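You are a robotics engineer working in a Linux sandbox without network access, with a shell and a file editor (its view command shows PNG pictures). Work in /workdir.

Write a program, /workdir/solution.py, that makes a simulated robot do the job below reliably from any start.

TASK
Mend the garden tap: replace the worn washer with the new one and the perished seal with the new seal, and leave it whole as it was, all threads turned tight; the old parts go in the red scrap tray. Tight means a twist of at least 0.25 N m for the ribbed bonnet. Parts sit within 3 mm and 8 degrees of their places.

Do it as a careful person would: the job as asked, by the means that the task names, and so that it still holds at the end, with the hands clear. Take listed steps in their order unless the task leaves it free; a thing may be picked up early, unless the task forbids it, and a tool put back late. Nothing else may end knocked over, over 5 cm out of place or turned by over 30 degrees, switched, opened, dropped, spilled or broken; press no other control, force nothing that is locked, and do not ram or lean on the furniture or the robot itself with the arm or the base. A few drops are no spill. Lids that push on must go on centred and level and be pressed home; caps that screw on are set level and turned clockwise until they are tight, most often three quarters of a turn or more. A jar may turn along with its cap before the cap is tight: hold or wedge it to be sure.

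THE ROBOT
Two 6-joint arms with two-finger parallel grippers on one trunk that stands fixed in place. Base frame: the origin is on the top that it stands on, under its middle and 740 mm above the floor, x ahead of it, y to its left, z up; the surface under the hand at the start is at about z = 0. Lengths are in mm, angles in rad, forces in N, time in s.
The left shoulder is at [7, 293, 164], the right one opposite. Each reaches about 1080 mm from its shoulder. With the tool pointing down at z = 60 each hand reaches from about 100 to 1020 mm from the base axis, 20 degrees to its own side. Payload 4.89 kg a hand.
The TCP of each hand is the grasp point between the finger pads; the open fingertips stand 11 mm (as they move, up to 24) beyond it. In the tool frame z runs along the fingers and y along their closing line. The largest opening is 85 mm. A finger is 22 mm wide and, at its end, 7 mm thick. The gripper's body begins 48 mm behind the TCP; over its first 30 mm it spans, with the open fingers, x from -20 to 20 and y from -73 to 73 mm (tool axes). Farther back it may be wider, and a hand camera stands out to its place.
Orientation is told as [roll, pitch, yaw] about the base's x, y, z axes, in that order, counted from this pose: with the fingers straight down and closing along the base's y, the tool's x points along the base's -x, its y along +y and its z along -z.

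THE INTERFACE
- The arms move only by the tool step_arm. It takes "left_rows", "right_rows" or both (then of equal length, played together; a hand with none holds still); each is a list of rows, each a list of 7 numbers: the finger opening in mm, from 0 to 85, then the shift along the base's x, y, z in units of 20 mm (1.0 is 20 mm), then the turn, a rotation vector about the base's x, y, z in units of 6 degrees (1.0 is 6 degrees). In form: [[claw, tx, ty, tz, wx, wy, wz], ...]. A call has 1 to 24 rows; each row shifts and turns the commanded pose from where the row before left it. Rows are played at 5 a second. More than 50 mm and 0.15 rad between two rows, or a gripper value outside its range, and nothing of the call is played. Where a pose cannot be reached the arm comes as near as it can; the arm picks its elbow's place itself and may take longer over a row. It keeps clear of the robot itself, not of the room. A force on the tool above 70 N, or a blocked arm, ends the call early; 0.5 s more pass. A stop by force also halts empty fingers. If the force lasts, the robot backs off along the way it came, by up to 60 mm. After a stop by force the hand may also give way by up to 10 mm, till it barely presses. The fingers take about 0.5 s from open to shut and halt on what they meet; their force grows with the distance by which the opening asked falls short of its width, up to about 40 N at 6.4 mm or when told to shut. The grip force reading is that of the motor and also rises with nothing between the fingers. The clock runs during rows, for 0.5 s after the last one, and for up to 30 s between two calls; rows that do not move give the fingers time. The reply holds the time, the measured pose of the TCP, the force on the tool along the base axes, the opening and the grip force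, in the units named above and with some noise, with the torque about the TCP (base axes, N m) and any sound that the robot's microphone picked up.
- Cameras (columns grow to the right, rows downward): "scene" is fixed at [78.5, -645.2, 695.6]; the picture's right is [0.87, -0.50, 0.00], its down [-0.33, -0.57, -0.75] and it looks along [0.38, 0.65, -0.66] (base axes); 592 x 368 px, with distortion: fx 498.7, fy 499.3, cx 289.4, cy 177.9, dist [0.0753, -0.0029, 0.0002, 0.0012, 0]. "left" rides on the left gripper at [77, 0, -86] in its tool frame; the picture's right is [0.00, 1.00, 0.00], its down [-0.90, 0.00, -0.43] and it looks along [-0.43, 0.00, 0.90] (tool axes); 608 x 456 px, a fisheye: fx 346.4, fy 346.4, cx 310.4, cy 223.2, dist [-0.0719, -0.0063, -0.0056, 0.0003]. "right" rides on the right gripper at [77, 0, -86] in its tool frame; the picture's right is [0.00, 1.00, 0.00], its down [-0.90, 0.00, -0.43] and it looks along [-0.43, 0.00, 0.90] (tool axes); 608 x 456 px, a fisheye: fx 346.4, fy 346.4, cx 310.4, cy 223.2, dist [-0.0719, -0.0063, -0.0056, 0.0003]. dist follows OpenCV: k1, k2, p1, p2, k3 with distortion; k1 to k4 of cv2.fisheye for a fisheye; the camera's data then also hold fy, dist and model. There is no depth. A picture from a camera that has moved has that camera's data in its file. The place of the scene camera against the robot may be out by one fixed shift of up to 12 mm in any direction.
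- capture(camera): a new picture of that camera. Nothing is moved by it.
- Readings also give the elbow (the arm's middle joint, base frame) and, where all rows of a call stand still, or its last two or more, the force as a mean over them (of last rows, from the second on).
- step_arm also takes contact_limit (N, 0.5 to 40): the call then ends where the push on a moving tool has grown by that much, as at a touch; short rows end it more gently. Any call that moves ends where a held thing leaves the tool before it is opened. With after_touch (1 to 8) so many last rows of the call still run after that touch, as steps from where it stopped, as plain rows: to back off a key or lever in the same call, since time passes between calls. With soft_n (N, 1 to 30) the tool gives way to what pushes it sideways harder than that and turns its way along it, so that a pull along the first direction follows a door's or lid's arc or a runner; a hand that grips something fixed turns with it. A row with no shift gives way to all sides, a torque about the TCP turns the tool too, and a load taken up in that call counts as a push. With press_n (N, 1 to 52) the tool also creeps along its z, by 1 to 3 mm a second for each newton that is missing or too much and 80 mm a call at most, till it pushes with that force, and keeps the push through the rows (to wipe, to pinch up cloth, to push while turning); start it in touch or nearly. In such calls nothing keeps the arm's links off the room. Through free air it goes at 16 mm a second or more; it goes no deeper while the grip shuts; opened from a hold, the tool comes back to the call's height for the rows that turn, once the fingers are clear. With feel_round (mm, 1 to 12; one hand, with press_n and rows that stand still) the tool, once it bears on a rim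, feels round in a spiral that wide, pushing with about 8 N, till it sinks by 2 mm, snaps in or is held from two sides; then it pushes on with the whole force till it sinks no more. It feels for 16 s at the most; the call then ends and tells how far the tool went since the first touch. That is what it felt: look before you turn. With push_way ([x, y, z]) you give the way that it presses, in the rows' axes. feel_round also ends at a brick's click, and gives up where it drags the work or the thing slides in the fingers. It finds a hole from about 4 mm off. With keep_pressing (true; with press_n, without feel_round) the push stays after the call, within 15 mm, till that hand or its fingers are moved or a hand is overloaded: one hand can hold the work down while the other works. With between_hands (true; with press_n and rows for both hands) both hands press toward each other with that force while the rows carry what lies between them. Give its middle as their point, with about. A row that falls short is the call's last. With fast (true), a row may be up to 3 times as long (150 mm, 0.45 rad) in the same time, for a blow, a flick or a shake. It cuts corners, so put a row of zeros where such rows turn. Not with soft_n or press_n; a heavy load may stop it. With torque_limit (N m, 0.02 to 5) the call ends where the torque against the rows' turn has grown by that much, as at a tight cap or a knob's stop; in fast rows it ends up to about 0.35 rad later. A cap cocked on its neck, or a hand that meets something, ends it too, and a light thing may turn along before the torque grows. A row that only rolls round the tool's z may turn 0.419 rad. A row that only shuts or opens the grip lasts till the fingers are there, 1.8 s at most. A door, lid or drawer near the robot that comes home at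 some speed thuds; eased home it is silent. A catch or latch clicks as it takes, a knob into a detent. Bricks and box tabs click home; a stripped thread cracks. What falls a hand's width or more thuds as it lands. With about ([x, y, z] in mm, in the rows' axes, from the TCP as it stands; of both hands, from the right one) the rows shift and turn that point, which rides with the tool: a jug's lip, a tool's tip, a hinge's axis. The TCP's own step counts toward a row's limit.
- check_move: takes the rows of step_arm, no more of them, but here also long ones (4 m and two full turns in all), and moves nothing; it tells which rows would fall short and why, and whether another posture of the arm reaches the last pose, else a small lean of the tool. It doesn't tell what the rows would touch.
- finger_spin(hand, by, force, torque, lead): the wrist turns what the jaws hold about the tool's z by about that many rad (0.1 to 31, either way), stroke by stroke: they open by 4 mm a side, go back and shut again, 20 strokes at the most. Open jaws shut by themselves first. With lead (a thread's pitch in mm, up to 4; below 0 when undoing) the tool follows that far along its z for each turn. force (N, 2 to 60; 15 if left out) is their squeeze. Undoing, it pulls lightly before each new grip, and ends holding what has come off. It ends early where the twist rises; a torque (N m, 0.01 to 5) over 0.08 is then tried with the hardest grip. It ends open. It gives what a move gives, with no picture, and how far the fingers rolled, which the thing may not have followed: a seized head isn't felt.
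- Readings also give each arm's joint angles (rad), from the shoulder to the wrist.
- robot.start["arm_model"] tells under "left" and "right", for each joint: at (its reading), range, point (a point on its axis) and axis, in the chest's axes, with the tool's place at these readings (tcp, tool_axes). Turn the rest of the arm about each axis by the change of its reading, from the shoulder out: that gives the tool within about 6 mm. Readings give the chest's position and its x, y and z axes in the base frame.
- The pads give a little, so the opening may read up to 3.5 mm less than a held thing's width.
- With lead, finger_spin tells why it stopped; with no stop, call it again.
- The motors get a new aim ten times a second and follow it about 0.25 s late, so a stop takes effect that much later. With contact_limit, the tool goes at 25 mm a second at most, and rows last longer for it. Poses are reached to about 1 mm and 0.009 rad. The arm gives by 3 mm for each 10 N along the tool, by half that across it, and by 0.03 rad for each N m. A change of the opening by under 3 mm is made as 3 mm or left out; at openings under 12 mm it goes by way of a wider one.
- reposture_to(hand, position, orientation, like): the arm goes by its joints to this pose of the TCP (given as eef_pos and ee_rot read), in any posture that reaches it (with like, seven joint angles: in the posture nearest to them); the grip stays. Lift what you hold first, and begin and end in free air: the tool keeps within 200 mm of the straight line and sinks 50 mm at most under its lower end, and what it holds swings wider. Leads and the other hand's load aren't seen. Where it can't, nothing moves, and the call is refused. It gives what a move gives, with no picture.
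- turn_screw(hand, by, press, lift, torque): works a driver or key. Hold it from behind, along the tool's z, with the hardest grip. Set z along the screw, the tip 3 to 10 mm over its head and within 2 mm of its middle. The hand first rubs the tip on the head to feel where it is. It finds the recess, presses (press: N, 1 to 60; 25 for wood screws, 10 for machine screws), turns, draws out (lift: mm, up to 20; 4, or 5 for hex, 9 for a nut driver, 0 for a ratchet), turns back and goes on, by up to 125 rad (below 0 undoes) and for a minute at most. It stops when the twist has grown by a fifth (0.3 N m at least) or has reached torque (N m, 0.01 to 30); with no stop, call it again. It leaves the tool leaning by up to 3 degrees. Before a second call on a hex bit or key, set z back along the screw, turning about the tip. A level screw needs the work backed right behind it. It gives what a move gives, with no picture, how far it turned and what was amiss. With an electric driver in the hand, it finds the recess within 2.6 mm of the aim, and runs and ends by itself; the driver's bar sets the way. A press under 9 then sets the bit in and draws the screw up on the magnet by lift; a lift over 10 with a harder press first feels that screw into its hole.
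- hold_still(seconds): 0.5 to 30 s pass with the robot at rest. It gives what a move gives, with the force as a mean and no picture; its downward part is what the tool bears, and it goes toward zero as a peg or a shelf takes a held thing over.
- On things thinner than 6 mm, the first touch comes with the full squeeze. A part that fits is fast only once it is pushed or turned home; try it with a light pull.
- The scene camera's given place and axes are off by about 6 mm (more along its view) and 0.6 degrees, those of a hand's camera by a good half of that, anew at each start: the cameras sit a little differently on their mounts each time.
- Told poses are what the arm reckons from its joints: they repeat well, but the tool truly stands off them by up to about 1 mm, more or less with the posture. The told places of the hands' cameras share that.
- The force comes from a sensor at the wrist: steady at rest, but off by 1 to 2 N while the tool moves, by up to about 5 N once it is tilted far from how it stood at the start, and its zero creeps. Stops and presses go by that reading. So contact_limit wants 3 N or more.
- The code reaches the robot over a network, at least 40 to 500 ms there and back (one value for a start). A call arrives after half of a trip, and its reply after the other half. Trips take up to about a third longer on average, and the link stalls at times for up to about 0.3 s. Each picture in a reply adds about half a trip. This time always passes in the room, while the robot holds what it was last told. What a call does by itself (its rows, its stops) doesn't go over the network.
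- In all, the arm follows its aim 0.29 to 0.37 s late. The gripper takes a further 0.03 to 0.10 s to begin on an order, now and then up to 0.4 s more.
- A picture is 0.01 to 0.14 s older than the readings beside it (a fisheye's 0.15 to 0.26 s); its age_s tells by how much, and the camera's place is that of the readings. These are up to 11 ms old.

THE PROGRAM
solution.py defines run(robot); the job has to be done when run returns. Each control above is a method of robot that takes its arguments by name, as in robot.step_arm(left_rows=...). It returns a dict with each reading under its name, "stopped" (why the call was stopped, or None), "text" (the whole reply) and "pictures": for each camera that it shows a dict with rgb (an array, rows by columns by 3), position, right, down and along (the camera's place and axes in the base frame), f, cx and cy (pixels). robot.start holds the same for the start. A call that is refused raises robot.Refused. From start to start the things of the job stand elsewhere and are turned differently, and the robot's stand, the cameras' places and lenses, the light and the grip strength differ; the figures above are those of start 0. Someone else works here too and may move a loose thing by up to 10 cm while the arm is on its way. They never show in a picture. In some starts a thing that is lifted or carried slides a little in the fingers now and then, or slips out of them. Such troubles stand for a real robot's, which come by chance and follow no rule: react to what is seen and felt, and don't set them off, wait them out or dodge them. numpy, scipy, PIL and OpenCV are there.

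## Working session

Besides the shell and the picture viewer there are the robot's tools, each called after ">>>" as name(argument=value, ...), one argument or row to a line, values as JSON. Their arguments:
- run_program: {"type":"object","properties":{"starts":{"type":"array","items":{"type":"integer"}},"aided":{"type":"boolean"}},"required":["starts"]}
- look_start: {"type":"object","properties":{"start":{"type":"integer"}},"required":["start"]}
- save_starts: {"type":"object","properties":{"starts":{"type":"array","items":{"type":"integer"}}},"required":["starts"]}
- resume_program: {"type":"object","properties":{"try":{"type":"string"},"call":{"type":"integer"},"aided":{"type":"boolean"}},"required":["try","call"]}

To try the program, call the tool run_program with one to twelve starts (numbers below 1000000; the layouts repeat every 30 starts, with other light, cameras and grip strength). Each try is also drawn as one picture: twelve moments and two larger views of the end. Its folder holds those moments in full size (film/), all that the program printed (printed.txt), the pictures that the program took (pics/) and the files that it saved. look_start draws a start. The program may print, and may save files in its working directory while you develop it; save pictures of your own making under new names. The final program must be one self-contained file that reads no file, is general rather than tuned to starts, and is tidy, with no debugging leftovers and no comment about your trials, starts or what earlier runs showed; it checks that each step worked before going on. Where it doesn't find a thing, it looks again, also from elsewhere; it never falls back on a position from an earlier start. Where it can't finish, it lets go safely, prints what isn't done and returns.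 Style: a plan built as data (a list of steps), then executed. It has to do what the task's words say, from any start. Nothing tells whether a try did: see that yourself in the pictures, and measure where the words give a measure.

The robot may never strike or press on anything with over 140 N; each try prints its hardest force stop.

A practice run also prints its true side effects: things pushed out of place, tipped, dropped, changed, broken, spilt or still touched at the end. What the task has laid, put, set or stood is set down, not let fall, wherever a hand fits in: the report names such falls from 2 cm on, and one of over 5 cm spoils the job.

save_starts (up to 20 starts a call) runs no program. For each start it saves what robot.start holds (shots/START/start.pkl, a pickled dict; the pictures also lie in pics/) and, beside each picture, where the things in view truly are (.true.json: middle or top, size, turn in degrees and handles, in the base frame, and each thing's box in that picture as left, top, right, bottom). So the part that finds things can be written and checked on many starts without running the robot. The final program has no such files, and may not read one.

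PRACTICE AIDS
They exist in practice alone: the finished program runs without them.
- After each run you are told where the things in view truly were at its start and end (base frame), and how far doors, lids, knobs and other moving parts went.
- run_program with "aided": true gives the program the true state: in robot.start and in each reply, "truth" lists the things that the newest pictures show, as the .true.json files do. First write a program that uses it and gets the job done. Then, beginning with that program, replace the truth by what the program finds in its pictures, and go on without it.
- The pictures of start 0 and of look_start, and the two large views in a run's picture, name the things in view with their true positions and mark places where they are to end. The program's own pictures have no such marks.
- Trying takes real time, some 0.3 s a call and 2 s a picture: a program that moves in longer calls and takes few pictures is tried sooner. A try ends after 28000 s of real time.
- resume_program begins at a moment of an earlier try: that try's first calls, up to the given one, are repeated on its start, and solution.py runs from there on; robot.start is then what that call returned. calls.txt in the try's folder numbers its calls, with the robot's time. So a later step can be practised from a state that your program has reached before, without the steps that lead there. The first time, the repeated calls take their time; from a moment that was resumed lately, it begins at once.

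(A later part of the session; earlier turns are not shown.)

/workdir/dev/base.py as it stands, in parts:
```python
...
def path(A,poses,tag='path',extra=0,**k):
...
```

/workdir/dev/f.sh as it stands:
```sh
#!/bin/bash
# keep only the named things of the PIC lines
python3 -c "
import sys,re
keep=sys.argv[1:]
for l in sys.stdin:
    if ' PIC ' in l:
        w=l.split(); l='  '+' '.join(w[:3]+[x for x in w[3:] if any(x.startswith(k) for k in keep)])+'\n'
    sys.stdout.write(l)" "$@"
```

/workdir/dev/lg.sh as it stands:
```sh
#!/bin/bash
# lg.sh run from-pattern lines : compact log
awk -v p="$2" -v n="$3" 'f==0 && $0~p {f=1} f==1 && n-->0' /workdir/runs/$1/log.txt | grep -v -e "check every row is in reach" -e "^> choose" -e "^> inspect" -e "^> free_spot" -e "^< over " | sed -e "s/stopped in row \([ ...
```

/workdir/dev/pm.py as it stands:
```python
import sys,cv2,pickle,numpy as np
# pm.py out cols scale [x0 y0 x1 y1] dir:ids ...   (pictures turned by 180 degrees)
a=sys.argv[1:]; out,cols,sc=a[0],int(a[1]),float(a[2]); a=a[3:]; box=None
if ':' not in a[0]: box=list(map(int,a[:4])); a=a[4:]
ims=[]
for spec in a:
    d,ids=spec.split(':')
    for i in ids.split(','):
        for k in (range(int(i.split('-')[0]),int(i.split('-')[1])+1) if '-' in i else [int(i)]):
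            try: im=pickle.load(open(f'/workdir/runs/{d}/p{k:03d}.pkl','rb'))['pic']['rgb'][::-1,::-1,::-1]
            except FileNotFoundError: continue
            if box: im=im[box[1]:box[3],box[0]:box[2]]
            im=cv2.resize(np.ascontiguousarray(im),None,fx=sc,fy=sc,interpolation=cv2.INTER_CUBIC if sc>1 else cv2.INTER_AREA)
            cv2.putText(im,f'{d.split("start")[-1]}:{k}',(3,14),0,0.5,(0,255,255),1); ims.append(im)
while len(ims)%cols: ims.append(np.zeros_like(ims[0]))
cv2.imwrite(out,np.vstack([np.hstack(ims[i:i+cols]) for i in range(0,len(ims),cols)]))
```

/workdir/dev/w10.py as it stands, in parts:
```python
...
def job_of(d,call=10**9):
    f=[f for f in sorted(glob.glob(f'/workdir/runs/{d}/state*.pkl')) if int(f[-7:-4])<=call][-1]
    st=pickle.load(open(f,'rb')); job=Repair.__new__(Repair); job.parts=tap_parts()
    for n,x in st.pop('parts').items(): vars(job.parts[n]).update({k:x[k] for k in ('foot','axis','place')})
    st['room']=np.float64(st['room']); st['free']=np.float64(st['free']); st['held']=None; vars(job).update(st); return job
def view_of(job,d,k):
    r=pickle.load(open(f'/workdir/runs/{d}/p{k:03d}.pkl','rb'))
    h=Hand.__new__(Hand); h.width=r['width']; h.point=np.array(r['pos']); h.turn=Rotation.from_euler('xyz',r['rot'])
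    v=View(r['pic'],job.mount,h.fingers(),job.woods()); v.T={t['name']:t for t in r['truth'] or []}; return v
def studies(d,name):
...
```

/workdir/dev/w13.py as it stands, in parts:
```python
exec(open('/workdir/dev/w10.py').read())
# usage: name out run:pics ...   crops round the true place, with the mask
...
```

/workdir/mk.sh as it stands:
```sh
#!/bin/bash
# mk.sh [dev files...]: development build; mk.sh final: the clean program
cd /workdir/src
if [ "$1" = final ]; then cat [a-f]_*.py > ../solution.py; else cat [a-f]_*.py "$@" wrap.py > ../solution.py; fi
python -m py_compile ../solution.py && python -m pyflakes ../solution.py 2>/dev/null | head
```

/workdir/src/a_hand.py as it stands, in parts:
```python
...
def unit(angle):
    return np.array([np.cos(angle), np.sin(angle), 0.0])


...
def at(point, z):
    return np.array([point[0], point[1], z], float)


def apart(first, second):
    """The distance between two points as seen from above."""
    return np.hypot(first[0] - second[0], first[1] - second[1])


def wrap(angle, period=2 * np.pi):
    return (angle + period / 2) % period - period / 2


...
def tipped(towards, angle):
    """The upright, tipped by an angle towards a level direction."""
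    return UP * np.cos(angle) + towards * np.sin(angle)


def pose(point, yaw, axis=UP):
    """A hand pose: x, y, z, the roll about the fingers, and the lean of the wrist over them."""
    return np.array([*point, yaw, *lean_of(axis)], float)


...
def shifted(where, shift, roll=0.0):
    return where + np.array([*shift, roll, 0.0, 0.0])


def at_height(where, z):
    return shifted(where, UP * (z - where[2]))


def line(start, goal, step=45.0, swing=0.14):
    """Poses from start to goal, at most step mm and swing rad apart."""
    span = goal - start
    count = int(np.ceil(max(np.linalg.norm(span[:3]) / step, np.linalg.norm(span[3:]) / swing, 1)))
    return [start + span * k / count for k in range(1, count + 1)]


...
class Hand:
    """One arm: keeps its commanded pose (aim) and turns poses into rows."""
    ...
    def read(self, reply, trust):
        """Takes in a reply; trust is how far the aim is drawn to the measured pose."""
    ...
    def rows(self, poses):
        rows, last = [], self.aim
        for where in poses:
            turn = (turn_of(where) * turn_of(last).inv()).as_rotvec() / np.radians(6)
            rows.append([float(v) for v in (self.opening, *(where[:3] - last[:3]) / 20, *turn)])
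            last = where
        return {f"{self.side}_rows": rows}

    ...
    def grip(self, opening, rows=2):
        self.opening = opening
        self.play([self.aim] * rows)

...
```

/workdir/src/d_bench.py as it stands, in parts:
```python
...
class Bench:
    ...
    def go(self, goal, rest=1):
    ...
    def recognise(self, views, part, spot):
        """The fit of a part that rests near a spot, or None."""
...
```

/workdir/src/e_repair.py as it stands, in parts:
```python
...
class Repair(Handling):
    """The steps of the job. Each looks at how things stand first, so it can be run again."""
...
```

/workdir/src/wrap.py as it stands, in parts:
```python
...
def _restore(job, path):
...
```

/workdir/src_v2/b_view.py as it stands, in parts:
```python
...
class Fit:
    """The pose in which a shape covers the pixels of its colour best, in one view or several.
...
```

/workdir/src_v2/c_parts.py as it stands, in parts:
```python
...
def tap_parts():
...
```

```bash
cd /workdir && grep -n "check right" runs/060_start227/log.txt | cut -c20-200 | sed 's/row [0-9,]*//g; s/[0-9.]* mm//' | sort | uniq -c | sort -rn | head -5;  grep "check right" runs/060_start218/log.txt | cut -c14-200 | sed 's/row [0-9,]*//g; s/[0-9.]* mm//' | sort | uniq -c | sort -rn | head -5; dev/lg.sh 060_start227 'DROP new washer' 50 170 | dev/f.sh newwash | grep -v "check right" | cut -c1-150 | tail -32; echo; dev/lg.sh 060_start215 'DROP new seal' 75 170 | dev/f.sh newseal | cut -c1-150 | grep -v "^< \|^> search\|^> recog"
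```

```text
      8 ght hand would fall short:  5 (: the arm would meet the robot's body; short by  and 0.0 rad; no clear posture reaches the last pos
      8 ght hand would fall short:  4 (: the arm would meet the robot's body; short by  and 0.0 rad; no clear posture reaches the last pos
      6 ght hand would fall short:  7 (: the arm would meet the robot's body; short by  and 0.0 rad; no clear posture reaches the last pos
      6 ght hand would fall short:  3 (: the arm would meet the robot's body; short by  and 0.0 rad; no clear posture reaches the last pos
      5 ght hand would fall short:  6 (: the arm would meet the robot's body; short by  and 0.0 rad; no clear posture reaches the last pos
      6 right hand would fall short:  3 (: the arm would meet the robot's body; short by  and 0.0 rad; another posture of the arm reaches th
      4 right hand would fall short:  5 (: the arm would meet the robot's body; short by  and 0.0 rad; another posture of the arm reaches th
      4 right hand would fall short:  4 (: the arm would meet the robot's body; short by  and 0.0 rad; no clear posture reaches the last pos
      2 right hand would fall short:  6, 7 (: joint 6 at its end (1 is at the shoulder); short by  and 0.105 rad; another posture of the arm 
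      2 right hand would fall short:  6 (: the arm would meet the robot's body; short by  and 0.0 rad; another posture of the arm reaches th
> recover [] 
> drop_in ['new washer'] 
> fetch ['new washer'] 
> locate ['new washer'] 
> search ['new washer'] 
> study ['new washer',[144.14,-145.61,0.0]] 
  #312 step15 t539 [143.7,-145.0,156.3] [~,-1.047] F [-0.2,0.2,0.4] Tz 0.0 w 70.7  
  #313 PIC 50 newwash[113,-324,16]
  #315 step7 t542 [143.3,-145.9,156.0] [~,1.044] F [0.2,0.2,0.1] Tz -0.01 w 70.7  
  #316 PIC 51 newwash[113,-324,16]
  #318 step7 t545 [144.1,-146.0,155.8] [~,-3.142] F [-0.2,0.1,-0.2] Tz 0.0 w 70.7  
  #319 PIC 52 newwash[113,-324,16]
> recognise [['View','View','View'],'new washer',[144.14,-145.61,0.0]] 
< study []
   AT new washer lost [ 144.14 -145.61   16.5 ] tilt 0 way 0 [sc 1.00 al 1.00 seen 1.00 ov 0.90]
  #320 step1 t546 [144.0,-146.0,155.8] [~,3.14] F [0.1,0.1,0.0] Tz -0.01 w 70.7  
  #322 step24 t552 [144.0,-143.9,330.9] [~,0.007] F [-0.6,0.5,-0.2] Tz -0.02 w 85.3  
  #323 PIC 53 newwash[113,-324,16]
> study ['new washer',[112.66,-324.12,0.0]] 
  #325 step18 t557 [154.1,-247.6,135.4] [0.505,0.284,2.169] F [0.6,0.8,0.6] Tz 0.04 w 70.4  
  #326 PIC 54 newwash[113,-324,16]
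  #328 step9 t561 [153.6,-247.4,135.3] [-0.517,0.265,-0.07] F [0.4,1.0,0.6] Tz 0.06 w 70.4  
  #329 PIC 55 newwash[113,-324,16]
  #331 step9 t564 [154.4,-247.5,135.0] [0.014,-0.573,-2.098] F [0.4,1.3,0.7] Tz 0.06 w 70.4  
  #332 PIC 56 newwash[113,-324,16]
> recognise [['View','View','View'],'new washer',[112.66,-324.12,0.0]] 
< recognise ('FIT',[113.73,-323.36,0.0],[~,1.0],0.0,1.0,1.0,0.99)
< study ['View','View','View']
   AT new washer bench [ 113.73 -323.36   16.5 ] tilt 0 way 0 [sc 1.00 al 1.00 seen 0.99 ov 0.93]
< search ['View','View','View']
< locate ['View','View','View']
> pick_up ['new washer'] 

DROP new seal [219.7,-246.3,71.5]
  #235 step2 t458 [219.7,-246.3,71.5] [~,-1.358] F [-0.5,0.1,0.5] Tz 0.0 w 0.0  
  #236 step2 t460 [219.7,-246.3,71.5] [~,-1.358] F [-0.5,0.0,0.5] Tz 0.0 w 17.9  
<! take_by_wall Trouble('the new seal slipped out of the fingers') 
<! take_new_seal Trouble('the new seal slipped out of the fingers') 
<! hang_new_seal Trouble('the new seal slipped out of the fingers') 
> recover [] 
  #237 step2 t461 [219.5,-246.4,155.9] [~,-1.358] F [-1.1,0.2,0.1] Tz 0.01 w 17.9  
> hang_new_seal [] 
> take_new_seal [] 
> find_new_seal [] 
> locate ['new seal'] 
> study ['new seal',[203.96,-251.78,0.0]] 
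  #238 step1 t462 [219.5,-246.4,156.0] [~,-1.358] F [-1.0,0.1,0.1] Tz 0.0 w 17.9  
  #240 step8 t465 [214.4,-240.7,134.6] [-0.021,-0.107,-2.094] F [-1.0,0.2,0.8] Tz 0.04 w 70.1  
  #241 PIC 33 newseal[202,-248,21]/21
  #243 step9 t469 [213.1,-241.0,134.6] [~,-0.004] F [-0.4,-0.1,1.0] Tz 0.04 w 70.1  
  #244 PIC 34 newseal[202,-248,21]/21
  #246 step9 t473 [213.6,-240.7,135.2] [0.101,0.038,2.1] F [-1.0,0.5,0.7] Tz 0.04 w 70.1  
  #247 PIC 35 newseal[202,-248,21]/21
   AT new seal bench [ 202.81 -249.07   22.58] tilt 20 way -172 [sc 1.00 al 1.00 seen 1.00 ov 0.77]
> take_by_wall ['new seal',-0.17] 
  #249 step24 t483 [217.9,-245.2,156.0] [-0.1,-0.038,-1.067] F [-0.8,0.4,0.0] Tz 0.02 w 17.6  
  #250 step6 t486 [218.3,-245.9,66.8] [~,-1.482] F [-0.9,-0.1,1.5] Tz 0.02 w 17.6  
  #251 step17 t489 [218.4,-245.9,46.0] [~,-1.482] F [-1.2,1.0,1.8] Tz 0.04 w 17.6 {cl: 3.0} ['TOUCH 12']
  #252 step1 t490 [218.4,-245.9,46.1] [~,-1.481] F [-1.3,1.1,1.3] Tz 0.05 w 17.6  
> grasp ['new seal'] 
  #253 step2 t492 [218.6,-245.8,46.5] [~,-1.481] F [-0.6,0.6,1.3] Tz 0.03 w 8.0  
  #254 step5 t494 [218.1,-245.7,70.9] [~,-1.482] F [-1.2,0.3,-0.2] Tz 0.01 w 7.7  
> gauge_held_seal [] 
  #255 step15 t498 [266.7,-86.3,153.8] [~,-0.026] F [-0.1,-0.4,-0.3] Tz 0.0 w 7.7  
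  #256 PIC 36 newseal[268,-103,128]/15
   HELD (array([ 268.01,-103.33, 129.99]),array([ 0.  ,-0.23, 0.97])) [sc 0.99 al 1.00 seen 0.81 ov 0.88]
  #257 step2 t500 [266.6,-88.6,136.9] [~,-0.028] F [-0.7,0.0,-0.6] Tz 0.0 w 7.7  
  #258 step12 t503 [266.3,-88.7,127.5] [~,-0.028] F [-0.6,-0.1,0.4] Tz -0.01 w 7.7 {cl: 3.0} ['TOUCH 11']
  #259 step2 t505 [266.8,-87.6,127.6] [~,-0.028] F [-0.8,0.7,0.7] Tz -0.02 w 7.7  
> release ['tap'] {'opening': 13.0}
  #260 step2 t506 [266.9,-87.6,127.6] [~,-0.028] F [-0.6,0.3,0.5] Tz -0.02 w 12.8  
  #261 step2 t508 [266.8,-87.7,147.7] [~,-0.028] F [-0.3,0.2,-1.1] Tz -0.03 w 12.8  
> on_neck ['new seal'] 
  #262 step1 t509 [266.6,-87.7,156.0] [~,-0.028] F [-1.0,0.1,-0.6] Tz -0.02 w 12.8  
  #263 step2 t511 [268.2,-100.1,165.5] [~,-0.007] F [-1.0,0.3,-0.2] Tz -0.01 w 45.6  
  #264 PIC 37 newseal[267,-133,142]/18
  #265 step6 t513 [268.1,-100.3,164.4] [~,-1.567] F [-0.3,0.3,-0.7] Tz 0.0 w 45.6  
  #266 PIC 38 newseal[235,-100,141]/18
   AT new seal lost [ 268.09 -100.44   98.  ] tilt 0 way 0 [sc 0.00 al 1.00 seen 0.60 ov 0.00]
<! hang_new_seal Trouble('the new seal is not on the neck') 
> recover [] 
> hang_new_seal [] 
> on_neck ['new seal'] 
  #267 step2 t521 [268.2,-100.2,165.6] [~,-1.574] F [-0.9,-0.5,-0.7] Tz 0.0 w 45.6  
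  #268 PIC 39 newseal[235,-100,142]/18
  #269 step6 t524 [267.9,-100.4,164.4] [~,0.0] F [-1.0,0.6,-0.7] Tz 0.02 w 45.6  
  #270 PIC 40 newseal[268,-134,141]/18
   AT new seal lost [ 268.09 -100.44   98.  ] tilt 0 way 0 [sc 0.00 al 1.00 seen 0.61 ov 0.00]
> take_new_seal [] 
> find_new_seal [] 
> locate ['new seal'] 
```

```bash
cd /workdir && python dev/pm.py v/a.png 2 1.0 060_start215:35-38
```

```text
(no output)
```

View /workdir/v/a.png

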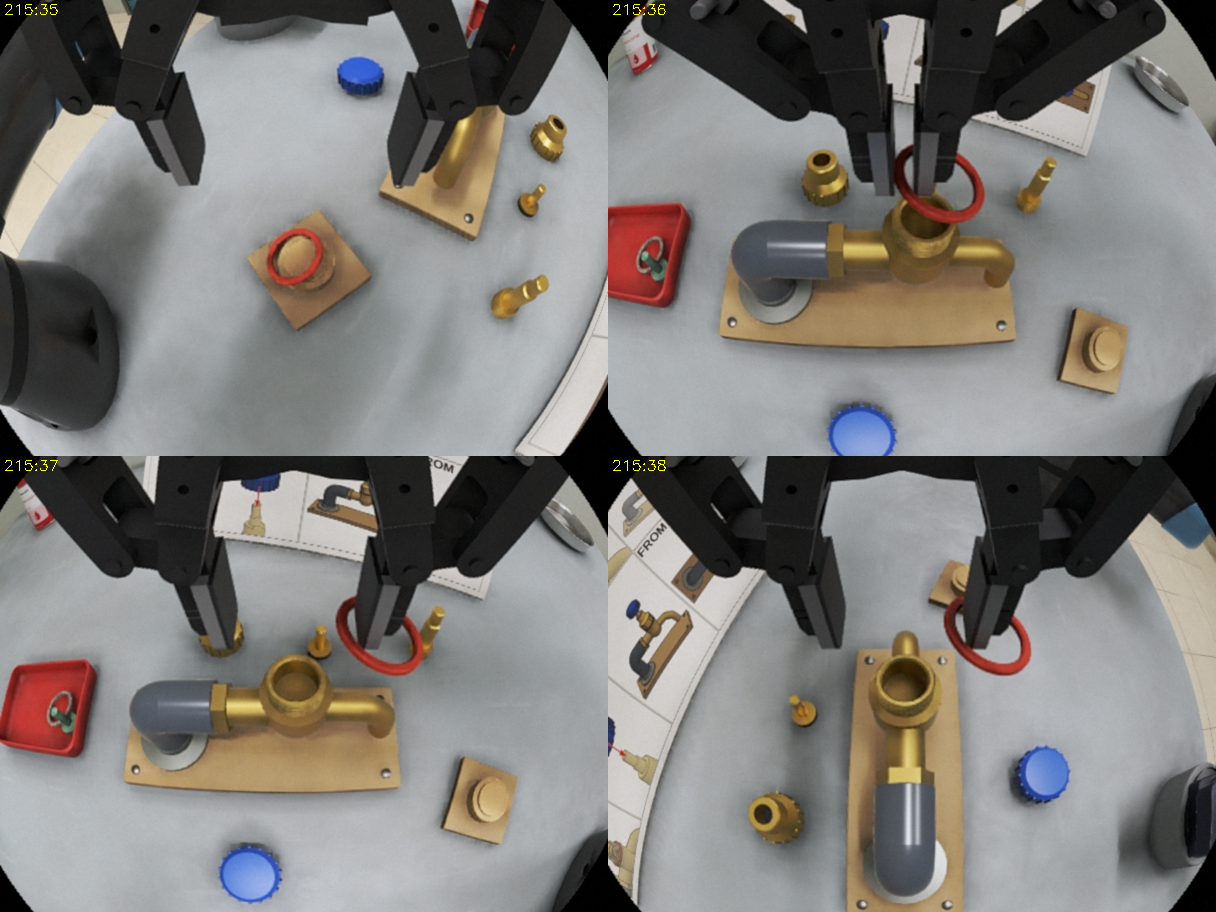

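```bash
cd /workdir && for s in new old; do for d in runs/05[67]* runs/060*; do grep -A1 "^> grasp \['$s seal'" $d/log.txt | grep -o " w [0-9.]*" | tr -d '\nw'; echo -n " |"; done; echo; done; grep -n "DROP\|^<!\|^> winkle\|^> turn_up\|   AT new seal\|^> take_by" runs/060_start224/log.txt | cut -c1-120 | sed -n 1,70p
```

```text
  8.4 |  8.5 |  8.6 |  8.3 |  8.4 |  8.4 |  8.4 |  8.3  8.3 |  8.5 |  8.5 |  8.5 |  0.0  0.0  0.0  0.0  0.0  3.2  8.4  7.1 |  8.4  7.5 |  8.5  8.5 | | |  8.4  7.9 | | | | |  8.1 | | | |  8.4 |  8.0  8.0 | | | |  8.4  8.4 |  8.4  0.0  0.0  0.0  0.0  0.0  0.0  0.0  4.9  8.4 |  8.5  4.1  7.5 | | | |
  3.6 |  4.9 |  3.9 |  3.6 |  3.1 |  4.4 |  4.6 |  4.4 |  3.7 |  4.5 |  3.2 |  4.3 |  4.3 |  4.4 | |  3.4 |  4.8 | |  4.4 |  3.6 |  4.5 |  4.8  4.5 | | |  4.4  4.1 |  4.6  4.2 |  3.5 | |  3.6 | |  4.8  0.0  0.0  0.0  0.0  0.0  0.0  0.0  0.0  0.0  9.1 |  4.3  4.1 |  3.7 | |  3.7 | |
170:   AT new seal bench [ 305.6  -137.71   23.21] tilt 1 way -111 [sc 1.00 al 1.00 seen 1.00 ov 0.81]
267:DROP old seal [270.7, -9.6, 155.4]
270:<! pinch_old_seal Trouble('the old seal slipped out of the fingers') 
271:<! scrap_old_seal Trouble('the old seal slipped out of the fingers') 
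363:   AT new seal bench [ 302.48 -138.65   24.09] tilt 6 way -164 [sc 1.00 al 1.00 seen 1.00 ov 0.83]
367:> take_by_wall ['new seal', -3.12] 
382:DROP new seal [292.8, -63.9, 160.0]
385:<! gauge_held_seal Trouble('the new seal slipped out of the fingers') 
386:<! hang_new_seal Trouble('the new seal slipped out of the fingers') 
405:   AT new seal lost [284.06 -72.74   0.  ] tilt 0 way 0 [sc 0.01 al 0.94 seen 0.95 ov 0.00]
423:   AT new seal bench [358.63 -33.35   2.45] tilt 29 way -17 [sc 0.95 al 0.78 seen 0.59 ov 0.57]
426:> take_by_wall ['new seal', 0.0] 
457:   AT new seal bench [357.63 -21.07  17.04] tilt 46 way 105 [sc 1.00 al 1.00 seen 1.00 ov 0.86]
461:> take_by_wall ['new seal', -3.14] 
490:   AT new seal bench [356.95 -18.35  16.93] tilt 46 way 103 [sc 1.00 al 1.00 seen 1.00 ov 0.85]
492:> winkle_out ['new seal'] 
531:   AT new seal lost [180.09  55.81   0.  ] tilt 0 way 0 [sc 0.00 al 1.00 seen 1.00 ov 0.00]
549:   AT new seal bench [359.17 -18.62  17.52] tilt 46 way 98 [sc 1.00 al 1.00 seen 1.00 ov 0.87]
553:> take_by_wall ['new seal', -3.14] 
584:   AT new seal bench [359.93 -13.2   16.62] tilt 43 way 96 [sc 1.00 al 1.00 seen 1.00 ov 0.85]
586:> winkle_out ['new seal'] 
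625:   AT new seal lost [180.62  56.45   0.  ] tilt 0 way 0 [sc 0.00 al 1.00 seen 1.00 ov 0.00]
643:   AT new seal bench [359.95 -12.97  16.46] tilt 43 way 96 [sc 1.00 al 1.00 seen 1.00 ov 0.84]
646:> take_by_wall ['new seal', 0.0] 
678:   AT new seal bench [358.36  -8.21  16.2 ] tilt 41 way 99 [sc 1.00 al 1.00 seen 1.00 ov 0.84]
680:> winkle_out ['new seal'] 
716:   AT new seal lost [180.    56.32   0.  ] tilt 0 way 0 [sc 0.00 al 1.00 seen 1.00 ov 0.00]
734:   AT new seal bench [358.49  -8.26  15.59] tilt 41 way 99 [sc 1.00 al 1.00 seen 1.00 ov 0.83]
737:> take_by_wall ['new seal', 0.0] 
767:   AT new seal bench [359.59 -10.51  16.65] tilt 43 way 96 [sc 1.00 al 1.00 seen 1.00 ov 0.85]
769:> winkle_out ['new seal'] 
807:   AT new seal lost [180.3   56.15   0.  ] tilt 0 way 0 [sc 0.00 al 1.00 seen 1.00 ov 0.00]
825:   AT new seal bench [359.52 -10.49  16.55] tilt 43 way 96 [sc 1.00 al 1.00 seen 1.00 ov 0.84]
828:> take_by_wall ['new seal', 0.0] 
840:<! take_new_seal Trouble('the new seal could not be picked up') 
841:<! hang_new_seal Trouble('the new seal could not be picked up') 
862:   AT new seal bench [360.68  -8.79  16.41] tilt 42 way 92 [sc 1.00 al 1.00 seen 1.00 ov 0.85]
864:> winkle_out ['new seal'] 
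902:   AT new seal lost [179.65  56.4    0.  ] tilt 0 way 0 [sc 0.00 al 1.00 seen 1.00 ov 0.00]
920:   AT new seal bench [360.73  -8.89  16.65] tilt 42 way 92 [sc 1.00 al 1.00 seen 1.00 ov 0.86]
923:> take_by_wall ['new seal', 0.0] 
953:   AT new seal bench [365.56  -1.56  15.84] tilt 39 way 92 [sc 1.00 al 1.00 seen 1.00 ov 0.84]
955:> winkle_out ['new seal'] 
995:   AT new seal lost [179.7  56.6   0. ] tilt 0 way 0 [sc 0.00 al 1.00 seen 1.00 ov 0.00]
1013:   AT new seal bench [365.65  -1.45  15.28] tilt 39 way 92 [sc 1.00 al 1.00 seen 1.00 ov 0.83]
1016:> take_by_wall ['new seal', 0.0] 
1049:   AT new seal lost [268.43  -0.02  98.  ] tilt 0 way 0 [sc 0.00 al 1.00 seen 0.61 ov 0.00]
1050:<! hang_new_seal Trouble('the new seal is not on the neck') 
1059:   AT new seal lost [268.43  -0.02  98.  ] tilt 0 way 0 [sc 0.00 al 1.00 seen 0.61 ov 0.00]
1076:   AT new seal lost [268.43  -0.02  98.  ] tilt 0 way 0 [sc 0.15 al 0.94 seen 0.69 ov 0.12]
1093:   AT new seal bench [197.36   0.1    4.78] tilt 0 way 37 [sc 1.00 al 1.00 seen 1.00 ov 0.86]
1096:> take_by_wall ['new seal', 0.0] 
1127:   AT new seal tap [269.25  -0.32  99.71] tilt 20 way 13 [sc 0.98 al 1.00 seen 0.80 ov 0.80]
1150:DROP new washer [370.0, -38.3, 178.5]
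1153:<! offer Trouble('the new washer slipped out of the fingers') 
1154:<! drop_in Trouble('the new washer slipped out of the fingers') 
1206:> turn_up ['new washer'] 
1253:> turn_up ['new washer'] 
1332:   AT new seal tap [269.1   -0.52 100.19] tilt 21 way 13 [sc 0.98 al 1.00 seen 0.80 ov 0.81]
1350:   AT new seal tap [268.55   0.26  91.6 ] tilt 2 way -73 [sc 0.99 al 1.00 seen 0.66 ov 0.85]
1373:DROP spindle [235.6, -10.6, 203.2]
1376:<! offer Trouble('the spindle slipped out of the fingers') 
1377:<! drop_in Trouble('the spindle slipped out of the fingers') 
1438:> turn_up ['spindle'] 
1469:> turn_up ['spindle'] 
1503:> winkle_out ['spindle'] 
1553:> turn_up ['spindle'] 
1586:> winkle_out ['spindle'] 
1638:> turn_up ['spindle'] 
1668:> winkle_out ['spindle'] 
```

```bash
cd /workdir && sed -n '457,512p' runs/060_start224/log.txt | dev/f.sh newseal spindle bonnet | grep -v "check every\|^> choose\|^> \(study\|search\|recog\|locate\|find\)\|^< \(study\|search\|recog\|locate\|find\)" | cut -c1-150; echo ...; sed -n '1425,1700p' runs/060_start224/log.txt | dev/f.sh spindle | grep "AT spindle\|^> turn_up\|^> winkle\|^< choose\|TOUCH\|touch\|stopped\|^< grasp\|^<!" | cut -c1-130 | head -40
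```

```text
   AT new seal bench [357.63 -21.07  17.04] tilt 46 way 105 [sc 1.00 al 1.00 seen 1.00 ov 0.86]
> take_by_wall ['new seal', -3.14] 
< choose [371.15, -17.44, 41.23, -1.31, 0.0, 0.0]
  #275 step7 t430 [370.8, -17.7, 155.3] [0.0, -0.003, -1.309] F [-0.1, -1.2, -0.9] Tz 0.0 w 18.4  
  #276 step24 t436 [371.5, -17.4, 49.5] [-0.002, -0.003, -1.311] F [-0.3, 0.0, 0.6] Tz 0.01 w 18.4 {'contact_limit': 3.0} ['stopped in row 24 (right h
  #277 step1 t437 [371.5, -17.4, 49.5] [0.0, -0.003, -1.311] F [-0.2, -0.3, 0.1] Tz 0.01 w 18.4  
> grasp ['new seal'] 
  #278 step2 t438 [371.5, -17.4, 49.6] [-0.002, -0.003, -1.311] F [-0.5, -0.1, -0.3] Tz 0.02 w 0.0  
  #279 step2 t439 [371.5, -17.4, 49.6] [-0.002, -0.003, -1.311] F [0.0, 0.0, -0.2] Tz 0.01 w 18.1  
< grasp False
< take_by_wall False
  #280 step3 t441 [371.3, -17.5, 156.2] [0.0, -0.001, -1.311] F [0.4, 1.0, -0.2] Tz -0.01 w 18.1  
  #282 step7 t443 [357.4, -21.2, 155.6] [0.002, 0.004, -2.089] F [0.5, -0.2, -0.8] Tz 0.0 w 70.7  
  #283 PIC 38 newseal[357,-18,15]/46 spindle[168,-32,30] bonnet[364,44,19]
  #285 step7 t445 [357.4, -21.2, 155.4] [0.003, 0.0, 0.003] F [-0.3, -0.3, -0.6] Tz 0.0 w 70.7  
  #286 PIC 39 newseal[357,-18,15]/46 spindle[168,-32,30] bonnet[364,44,19]
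  #288 step7 t448 [357.0, -21.0, 155.9] [0.002, -0.004, 2.098] F [-0.1, -0.1, -1.1] Tz -0.01 w 70.7  
  #289 PIC 40 newseal[357,-18,15]/46 spindle[168,-32,30] bonnet[364,44,19]
   AT new seal bench [356.95 -18.35  16.93] tilt 46 way 103 [sc 1.00 al 1.00 seen 1.00 ov 0.85]
> winkle_out ['new seal'] 
  #290 step1 t452 [357.0, -21.0, 155.9] [0.002, -0.004, 2.096] F [-0.2, -0.2, -0.8] Tz -0.01 w 70.7  
< choose [356.95, -18.35, 46.38, -0.81, 0.0, 0.0]
  #292 step22 t457 [357.6, -19.1, 156.2] [-0.004, 0.004, -0.817] F [-0.3, 0.1, -0.1] Tz -0.01 w 49.7  
  #293 step2 t458 [357.0, -17.7, 156.3] [-0.004, 0.004, -0.815] F [-0.3, 0.5, 0.0] Tz 0.0 w 49.7  
  #294 step2 t460 [356.7, -18.7, 156.4] [-0.004, 0.004, -0.815] F [-0.4, -0.1, 0.0] Tz -0.01 w 49.7  
  #295 step20 t464 [356.7, -18.5, 86.6] [-0.004, 0.004, -0.815] F [0.4, -0.5, 0.0] Tz 0.01 w 49.7 {'contact_limit': 3.0} 
  #296 step14 t468 [356.9, -18.1, 47.1] [-0.004, 0.004, -0.815] F [0.1, -0.2, 0.3] Tz 0.01 w 49.7 {'contact_limit': 3.0} 
  #297 step2 t469 [356.8, -18.1, 47.0] [0.0, -0.005, -0.815] F [0.2, 0.0, -0.3] Tz 0.02 w 30.8  
  #298 step8 t471 [356.4, -18.7, 86.6] [0.0, -0.005, -0.815] F [0.6, 0.8, -1.1] Tz -0.02 w 30.8 {'contact_limit': 10.0} 
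> put_aside [] 
< choose [180.0, 56.0, 25.52, 0.0, 0.0, 0.0]
  #300 step9 t474 [179.7, 55.9, 160.2] [0.0, 0.003, 0.004] F [0.1, -0.1, -0.1] Tz -0.01 w 30.8  
  #301 PIC 41 newseal[359,-18,15]/47 spindle[168,-32,30] bonnet[364,44,19]
> set_down [[180.0, 56.0, 25.52, 0.0, 0.0, 0.0], 'bench'] 
  #302 step3 t476 [179.9, 56.1, 47.5] [0.0, 0.005, 0.002] F [0.1, 0.5, -0.1] Tz 0.02 w 30.8  
  #303 step12 t478 [180.1, 55.9, 23.4] [-0.002, -0.004, -0.007] F [0.2, 0.1, 0.1] Tz 0.01 w 30.8 {'contact_limit': 3.0} ['stopped in row 10 (right han
...
   AT spindle bench [220.05 106.28   8.67] tilt 95 way -86 [sc 0.97 al 0.99 seen 0.96 ov 0.86]
> turn_up ['spindle'] 
< choose [219.82, 109.47, 26.45, -1.5, -0.35, -0.03]
  #857 step12 t1283 [219.6, 109.0, 35.9] [-0.004, -0.347, -1.494] F [1.1, 0.8, 0.2] Tz -0.04 w 32.1 {'contact_limit': 3.0} ['stopp
< grasp False
   AT spindle bench [220.79 107.48   8.67] tilt 95 way -83 [sc 0.97 al 0.99 seen 0.98 ov 0.87]
> turn_up ['spindle'] 
< choose [220.4, 110.66, 26.45, -1.45, -0.35, -0.04]
  #878 step11 t1317 [220.2, 110.9, 35.7] [0.0, -0.352, -1.447] F [1.4, 0.2, 0.2] Tz -0.06 w 32.1 {'contact_limit': 3.0} ['stopped 
< grasp False
   AT spindle bench [207.69 106.83   8.67] tilt 95 way -73 [sc 0.97 al 0.99 seen 0.99 ov 0.88]
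> winkle_out ['spindle'] 
< choose [207.69, 106.83, 24.38, 0.3, 0.0, 0.0]
  #899 step14 t1350 [208.2, 107.1, 25.3] [0.002, -0.002, 0.295] F [0.5, -0.1, -0.3] Tz 0.03 w 72.9 {'contact_limit': 3.0} ['stoppe
  #902 step8 t1354 [208.6, 110.1, 38.7] [0.0, -0.005, 0.291] F [-4.2, 5.2, 16.7] Tz 0.0 w 23.5 {'contact_limit': 10.0} ['stopped i
   AT spindle lost [207.69 106.83   8.67] tilt 95 way -73 [sc 0.97 al 0.99 seen 0.99 ov 0.88]
   AT spindle bench [216.07  88.34   8.67] tilt 95 way -72 [sc 0.97 al 0.99 seen 0.94 ov 0.88]
> turn_up ['spindle'] 
< choose [215.08, 91.38, 26.45, -1.26, -0.33, -0.11]
  #933 step11 t1402 [214.6, 92.0, 38.6] [0.005, -0.349, -1.257] F [0.9, 1.1, 0.4] Tz -0.02 w 32.4 {'contact_limit': 3.0} ['stopped
< grasp False
   AT spindle bench [216.03  89.73   8.67] tilt 95 way -78 [sc 0.97 al 0.99 seen 0.96 ov 0.89]
> winkle_out ['spindle'] 
< choose [208.03, 90.21, 26.73, -0.06, -0.02, -0.35]
  #959 step8 t1439 [203.0, 90.9, 40.7] [-0.002, -0.349, -0.061] F [1.3, 0.1, -1.1] Tz -0.02 w 14.3 {'contact_limit': 10.0} ['stopp
   AT spindle lost [216.03  89.73   8.67] tilt 95 way -78 [sc 0.97 al 0.99 seen 0.96 ov 0.89]
   AT spindle bench [212.73  66.94   8.67] tilt 95 way -94 [sc 0.97 al 0.99 seen 0.99 ov 0.87]
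> turn_up ['spindle'] 
< choose [212.59, 65.2, 27.93, 1.49, 0.0, 0.0]
  #987 step24 t1475 [212.8, 66.1, 58.6] [-0.001, 0.002, 1.497] F [-0.3, -0.4, -0.5] Tz 0.02 w 32.1 {'contact_limit': 3.0} ['stoppe
< grasp False
   AT spindle bench [212.88  66.92   8.67] tilt 95 way -95 [sc 0.97 al 0.99 seen 0.99 ov 0.87]
> winkle_out ['spindle'] 
< choose [205.64, 63.47, 26.73, 0.44, 0.15, -0.32]
< choose [168.0, -32.0, 24.1, 0.0, 0.0, 0.0]
< choose [176.0, 52.0, 24.1, 0.0, 0.0, 0.0]
< choose [224.0, -124.0, 24.1, 0.0, 0.0, 0.0]
```

```bash
cd /workdir && cat > src/x4.py <<'E'

def dev_run(robot):
    job = Repair.__new__(Repair); job.robot = robot; job.hand = hand = Hand(robot, 'right'); job.parts = tap_parts()
    aim = job.hand.aim.copy()
    _restore(job, sorted(__import__('glob').glob('/workdir/runs/060_start227/state*.pkl'))[-1]); job.hand.aim = aim; job.held = None
    hand.opening = 45.0
    job.go(pose((220, -220, 200), 0.5)); hand.grip(45.0)
    for ang in (1.07, 0.3):
      for dist in (95, 110, 130, 150):
        spot = job.base + dist * unit(ang)
        out = []
        for lean in (0.5, 0.75, 1.0):
            for flip in (np.pi, np.pi / 2, 0):
                axis = tipped(unit(ang), lean); yaw = wrap(ang + flip)
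                goal = pose(at(spot, 8) + 23 * axis, yaw, axis)
                t = robot.check_move(**hand.rows([pose((220, -220, 200), 0.5)] + line(hand.aim, at_height(shifted(goal, 40 * axis), 156), 400, 1.0) + [shifted(goal, 40 * axis), goal]))['text']
                import re
                out.append('ok' if 'fall short' not in t else re.findall('short by ([0-9.]+)', t)[0] + ('*' if 'another' in t else ''))
        print(ang, dist, out)
E
./mk.sh x4.py; grep -n "#33[23] " runs/060_start227/log.txt | cut -c1-100
```

```text
587:  #332 PIC 56 newwash[113,-324,16] newseal[217,-48,99]/151 bonnet[156,-87,19] handwhe[330,-64,11
596:  #333 check right hand would fall short: row 5, 6, 7 (row 5: the arm would meet the robot's bod
```

>>> resume_program(
  try="060_start227",
  call=332,
  aided=true,
)

```text
start 227: the program ran to its end; ended at 586 s after 74 calls; force stops 0; side effects: none; picture: runs/061_start227/film.png
truly, at the start (base frame, mm): new washer middle [94.0, -210.0, 16.0], turned -29.0 degrees; new seal middle [220.0, -211.0, 21.0], turned -91.0 degrees; ribbed bonnet middle [218.0, -50.0, 110.0], turned -90.0 degrees; blue handwheel middle [218.0, -50.0, 152.0], turned -90.0 degrees; perished seal middle [218.0, -50.0, 90.0], turned -90.0 degrees; tap scrap top [238.0, 200.0, 4.0], turned -90.0 degrees; garden tap leaflet middle [502.0, -177.0, 133.0], turned -96.0 degrees; steel parts dish middle [598.0, -570.0, 21.0], turned -90.0 degrees
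truly, at the end (base frame, mm): new washer middle [113.0, -324.0, 16.0], turned -31.0 degrees; new seal middle [217.0, -48.0, 99.0], turned 83.0 degrees; brass spindle middle [312.0, 19.0, 30.0], turned 0.0 degrees; ribbed bonnet middle [156.0, -87.0, 19.0], turned -16.0 degrees; blue handwheel middle [330.0, -64.0, 11.0], turned 152.0 degrees; worn washer middle [239.0, 229.0, 20.0], turned 0.0 degrees; perished seal middle [239.0, 175.0, 6.0], turned 120.0 degrees; tap scrap top [238.0, 200.0, 4.0], turned -90.0 degrees; single bobbin block middle [224.0, -212.0, 11.0], turned -91.0 degrees; garden tap leaflet middle [502.0, -177.0, 133.0], turned -96.0 degrees
1.07 95 ['9.0', '77.0', '9.0', 'ok', '20.0', 'ok', 'ok', '27.0', 'ok']
1.07 110 ['ok', '10.0', '14.0', 'ok', '21.0', 'ok', 'ok', '10.0', 'ok']
1.07 130 ['ok', 'ok', 'ok', 'ok', 'ok', 'ok', 'ok', 'ok', 'ok']
1.07 150 ['ok', 'ok', 'ok', 'ok', 'ok', 'ok', 'ok', 'ok', 'ok']
0.3 95 ['7.0', '61.0', '34.0', 'ok', '31.0', 'ok', 'ok', '19.0', 'ok']
0.3 110 ['ok', '25.0', '13.0', 'ok', '10.0', 'ok', 'ok', 'ok', 'ok']
0.3 130 ['ok', 'ok', 'ok', 'ok', 'ok', 'ok', 'ok', 'ok', 'ok']
0.3 150 ['ok', 'ok', 'ok', 'ok', 'ok', 'ok', 'ok', 'ok', 'ok']
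```

```bash
cd /workdir && cat > dev/w14.py <<'E'
exec(open('/workdir/dev/w10.py').read())
KEY = {'old seal': 'perished seal', 'handwheel': 'blue handwheel', 'bonnet': 'ribbed bonnet', 'spindle': 'brass spindle'}
_fi=Fit.__init__
def _f2(s,*a,**k): _fi(s,*a,**k); Fit.last=s
Fit.__init__=_f2
def one(a):
    d,name,(spot,ks,call,line)=a; key=KEY.get(name,name)
    job=job_of(d,call); vs=[view_of(job,d,k) for k in ks]; t=next((v.T[key] for v in vs if key in v.T),None); t0=time.time()
    # the other parts as they truly were
    for n,p in job.parts.items():
        if n!=name and p.place=='hand': p.place='lost'
    part=job.parts[name]; part.place='lost'; Fit.last=None
    ok=job.recognise(vs,part,spot); f=Fit.last
    c=np.array(t['centre']) if t else np.zeros(3)
    good=ok and np.linalg.norm(ok.middle-c)<6
    if not ok and apart(spot,c)>45 and (not f or f.overlap<MINOV): return None
    tag='GOOD' if good else 'FALSE' if ok else 'miss' if apart(spot,c)<=45 else 'none'
    if not f: return f'{tag} {d[-3:]} {name} {ks} off {apart(spot,c):.0f} nothing z {c[2]:.0f} tilt {t and t["tilt"]}'
    return f"{tag} {d[-3:]} {name} {ks[0]} off {apart(spot,c):3.0f} sc {f.score:.2f} al {f.alone:.2f} seen {f.seen:.2f} ov {f.overlap:.2f} err {f.middle-c} z {c[2]:.0f} tilt {np.degrees(f.tilt):.0f}/{t and t['tilt']} {time.time()-t0:.0f}s"
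MINOV=0.35
from multiprocessing import Pool
J=[]
for a in sys.argv[1:]:
    name,pat,n=a.split(':'); name=name.replace('.',' ')
    for d in sorted(glob.glob('/workdir/runs/'+pat)):
        d=os.path.basename(d); J+=[(d,name,s) for s in studies(d,name)[:int(n)]]
cv2.setNumThreads(1)
with Pool(2) as p: print('\n'.join(filter(None,p.map(one,J,chunksize=1))))
E
time python dev/w14.py spindle:060_start239:12 old.seal:060_start221:40 new.washer:060_start213:12 worn.washer:060_start230:6 old.seal:060_start234:6 old.seal:060_start210:3
```

```text
miss 239 spindle 20 off   4 sc 0.00 al 0.00 seen 0.16 ov 0.30 err [-10.5   2.4   0.7] z 12 tilt 95/97 2s
miss 239 spindle 36 off   3 sc 0.00 al 0.00 seen 0.12 ov 0.22 err [-10.7   3.    0.7] z 12 tilt 95/97 2s
GOOD 239 spindle 55 off   1 sc 1.00 al 1.00 seen 0.64 ov 1.00 err [-0.2 -0.5  0.7] z 12 tilt 95/97 1s
miss 239 spindle 58 off  31 sc 1.00 al 0.20 seen 0.33 ov 0.52 err [6.3 3.2 0.7] z 12 tilt 95/97 2s
GOOD 239 spindle 62 off   2 sc 1.00 al 1.00 seen 0.63 ov 0.97 err [-1.7 -0.3  0.7] z 12 tilt 95/97 2s
miss 239 spindle 65 off  30 sc 1.00 al 0.26 seen 0.42 ov 0.68 err [-4.2  2.   0.7] z 12 tilt 95/97 2s
GOOD 239 spindle 69 off   1 sc 1.00 al 1.00 seen 0.63 ov 0.97 err [-1.9 -0.2  0.7] z 12 tilt 95/97 2s
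none 221 old seal 46 off 203 sc 1.00 al 0.62 seen 0.23 ov 0.42 err [123.8 159.2  -2.1] z 19 tilt 51/106 3s
GOOD 221 old seal 50 off   5 sc 1.00 al 1.00 seen 0.90 ov 0.90 err [-0.4 -0.6  1.8] z 19 tilt 74/106 3s
miss 221 old seal 53 off   2 sc 0.87 al 0.71 seen 0.31 ov 0.39 err [  9.2  -5.  -19.7] z 18 tilt 59/106 3s
none 221 old seal 64 off 209 sc 0.00 al 0.78 seen 0.15 ov 0.40 err [118.6 168.3   2.3] z 18 tilt 48/106 3s
GOOD 221 old seal 78 off   4 sc 0.99 al 1.00 seen 0.92 ov 0.89 err [-0.4 -0.9  2.2] z 18 tilt 73/106 3s
GOOD 221 old seal 81 off   1 sc 1.00 al 1.00 seen 0.89 ov 0.90 err [-0.  -1.1  1.5] z 18 tilt 73/106 3s
GOOD 221 old seal 84 off   1 sc 1.00 al 1.00 seen 0.92 ov 0.91 err [-0.2 -1.   1.8] z 18 tilt 73/106 3s
GOOD 221 old seal 87 off   1 sc 1.00 al 1.00 seen 0.93 ov 0.90 err [-0.3 -1.1  1.4] z 18 tilt 73/106 3s
GOOD 221 old seal 90 off   1 sc 1.00 al 0.99 seen 0.94 ov 0.89 err [-0.2 -1.3  1.8] z 18 tilt 73/106 3s
GOOD 221 old seal 93 off   5 sc 1.00 al 1.00 seen 0.93 ov 0.89 err [-0.2 -0.7  1.6] z 16 tilt 55/125 3s
miss 221 old seal 96 off   7 sc 0.84 al 0.85 seen 0.67 ov 0.54 err [  3.   -4.  -16.1] z 16 tilt 35/128 3s
none 221 old seal 107 off 199 sc 0.00 al 0.85 seen 0.15 ov 0.49 err [119.5 155.7   0.9] z 16 tilt 54/128 3s
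GOOD 221 old seal 121 off   2 sc 1.00 al 1.00 seen 0.92 ov 0.90 err [-1.  -0.4  1.2] z 16 tilt 52/128 2s
GOOD 221 old seal 124 off   1 sc 1.00 al 1.00 seen 0.93 ov 0.90 err [-1.1 -0.6  1.7] z 16 tilt 52/127 3s
GOOD 221 old seal 127 off   5 sc 1.00 al 1.00 seen 0.90 ov 0.87 err [-0.7 -1.3  2.4] z 12 tilt 36/144 2s
none 221 old seal 135 off 212 sc 0.00 al 0.85 seen 0.17 ov 0.50 err [119.5 166.2   1.5] z 12 tilt 48/144 3s
GOOD 221 old seal 140 off   1 sc 1.00 al 1.00 seen 0.91 ov 0.88 err [-0.3 -0.7  2.3] z 12 tilt 36/144 2s
miss 213 new washer 65 off   2 sc 0.68 al 1.00 seen 0.75 ov 0.48 err [ 1.2 -1.9 -1.3] z 16 tilt 103/108 2s
miss 213 new washer 87 off   4 sc 0.70 al 1.00 seen 0.68 ov 0.51 err [ 1.4 -0.6 -0.4] z 16 tilt 102/108 2s
miss 213 new washer 109 off   2 sc 0.73 al 1.00 seen 0.72 ov 0.52 err [ 1.  -1.1 -0.8] z 16 tilt 104/108 2s
miss 230 worn washer 22 off  38 sc 0.46 al 0.99 seen 0.61 ov 0.40 err [ 4.7 -1.8 -7.1] z 22 tilt 116/135 2s
miss 230 worn washer 28 off   6 sc 0.39 al 0.99 seen 0.72 ov 0.33 err [ 4.5 -1.3 -7.9] z 22 tilt 118/135 2s
miss 230 worn washer 44 off   6 sc 0.39 al 0.99 seen 0.71 ov 0.32 err [ 4.4 -1.3 -8.2] z 22 tilt 114/135 2s
miss 230 worn washer 60 off   7 sc 0.39 al 0.99 seen 0.71 ov 0.33 err [ 4.6 -1.1 -8.1] z 22 tilt 114/135 2s
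miss 234 old seal 27 off  16 sc 1.00 al 0.75 seen 0.34 ov 0.69 err [ 12.   -0.9 -28.7] z 88 tilt 40/79 3s
miss 234 old seal 48 off  16 sc 1.00 al 0.76 seen 0.34 ov 0.71 err [ 12.4  -0.8 -28.6] z 88 tilt 39/79 3s
miss 210 old seal 25 off   5 sc 0.72 al 1.00 seen 1.00 ov 0.45 err [0.9 0.5 2.8] z 6 tilt 1/0 2s
none 210 old seal 29 off 122 sc 0.94 al 0.78 seen 0.22 ov 0.47 err [  -7.1 -145.9    3.6] z 6 tilt 53/0 3s
real	0m59.375s
user	1m57.359s
sys	0m0.302s
```

```bash
cd /workdir && awk '/DROP old/{f=1} /STATE after scrap_old/{f=0} f' runs/060_start221/log.txt | dev/f.sh perseal handwh | grep -A1 "AT old seal bench\|^> take_by\|^> winkle\|^< grasp\|^> put_aside\|contact_limit': 10" | grep -v "^--\|^< search\|^< locate\|check\|^> choose" | cut -c1-140 | head -50; grep "PIC 52" runs/060_start221/log.txt; grep "^< choose" <(awk '/DROP old/{f=1} /STATE after scrap_old/{f=0} f' runs/060_start221/log.txt) | head -20
```

```text
   AT old seal bench [ 104.57 -124.61   20.79] tilt 74 way 178 [sc 1.00 al 1.00 seen 0.90 ov 0.90]
> take_by_wall ['old seal'] 
< grasp False
< take_by_wall False
   AT old seal bench [ 104.64 -127.9    20.18] tilt 73 way -179 [sc 0.99 al 1.00 seen 0.92 ov 0.89]
> take_by_wall ['old seal'] 
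< grasp False
< take_by_wall False
   AT old seal bench [ 104.96 -128.11   19.53] tilt 73 way -179 [sc 1.00 al 1.00 seen 0.89 ov 0.90]
> take_by_wall ['old seal'] 
< grasp False
< take_by_wall False
   AT old seal bench [ 104.8  -128.02   19.79] tilt 73 way -179 [sc 1.00 al 1.00 seen 0.92 ov 0.91]
> take_by_wall ['old seal'] 
< grasp False
< take_by_wall False
   AT old seal bench [ 104.72 -128.07   19.42] tilt 73 way -179 [sc 1.00 al 1.00 seen 0.93 ov 0.90]
> take_by_wall ['old seal'] 
< grasp False
< take_by_wall False
   AT old seal bench [ 104.76 -128.25   19.8 ] tilt 73 way -179 [sc 1.00 al 0.99 seen 0.94 ov 0.89]
> take_by_wall ['old seal'] 
< grasp False
< take_by_wall False
   AT old seal bench [ 107.82 -124.74   17.61] tilt 55 way -158 [sc 1.00 al 1.00 seen 0.93 ov 0.89]
> take_by_wall ['old seal'] 
< grasp False
< take_by_wall False
   AT old seal bench [ 107.   -118.44   17.21] tilt 52 way -179 [sc 1.00 al 1.00 seen 0.92 ov 0.90]
> take_by_wall ['old seal'] 
< grasp False
< take_by_wall False
   AT old seal bench [ 106.85 -118.64   17.74] tilt 52 way -179 [sc 1.00 al 1.00 seen 0.93 ov 0.90]
> take_by_wall ['old seal'] 
< grasp False
< take_by_wall False
   AT old seal bench [ 106.28 -125.3    14.4 ] tilt 36 way -176 [sc 1.00 al 1.00 seen 0.90 ov 0.87]
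> winkle_out ['old seal'] 
  #639 step1 t942 [106.8, -118.7, 155.8] [0.002, 0.002, 3.14] F [-0.5, -0.2, 0.1] Tz -0.01 w 70.5  
  #651 step9 t964 [159.6, -136.2, 73.6] [-0.004, 0.698, -0.195] F [-1.3, -0.7, 0.3] Tz -0.15 w 31.5 {'contact_limit': 10.0} 
> put_aside [] 
   AT old seal bench [ 105.66 -126.66   14.33] tilt 36 way 176 [sc 1.00 al 1.00 seen 0.91 ov 0.88]
> take_by_wall ['old seal'] 
< grasp True
  #705 step5 t1038 [95.8, -117.5, 51.2] [0.001, -0.003, 0.789] F [-0.3, 0.1, -0.1] Tz -0.02 w 9.1  
  #320 PIC 52 newwash[53,-80,16] newseal[384,-151,22]/9 spindle[225,-180,30] bonnet[124,-128,19] handwhe[319,-28,11] worwash[238,228,20] perseal[105,-124,19]/106 block[381,-150,11] tray[238,200,11]
< choose [108.19, -111.09, 44.97, -0.26, 0.0, 0.0]
< choose [108.26, -141.42, 44.37, 0.26, 0.0, 0.0]
< choose [101.34, -114.58, 43.71, 0.26, 0.0, 0.0]
< choose [101.18, -141.55, 43.97, -0.26, 0.0, 0.0]
< choose [108.35, -114.54, 43.61, -0.26, 0.0, 0.0]
< choose [108.38, -141.78, 43.98, 0.26, 0.0, 0.0]
< choose [117.71, -114.84, 41.8, -0.79, 0.0, 0.0]
< choose [116.9, -108.54, 41.39, -0.79, 0.0, 0.0]
< choose [96.95, -128.54, 41.93, -0.79, 0.0, 0.0]
< choose [121.05, -128.25, 25.97, -0.2, 0.14, 0.69]
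< choose [308.0, 56.0, 25.47, -0.52, 0.0, 0.0]
< choose [95.76, -116.76, 38.51, 0.79, 0.0, 0.0]
< choose [229.04, 178.87, 20.53, 1.83, -0.51, 0.35]
```

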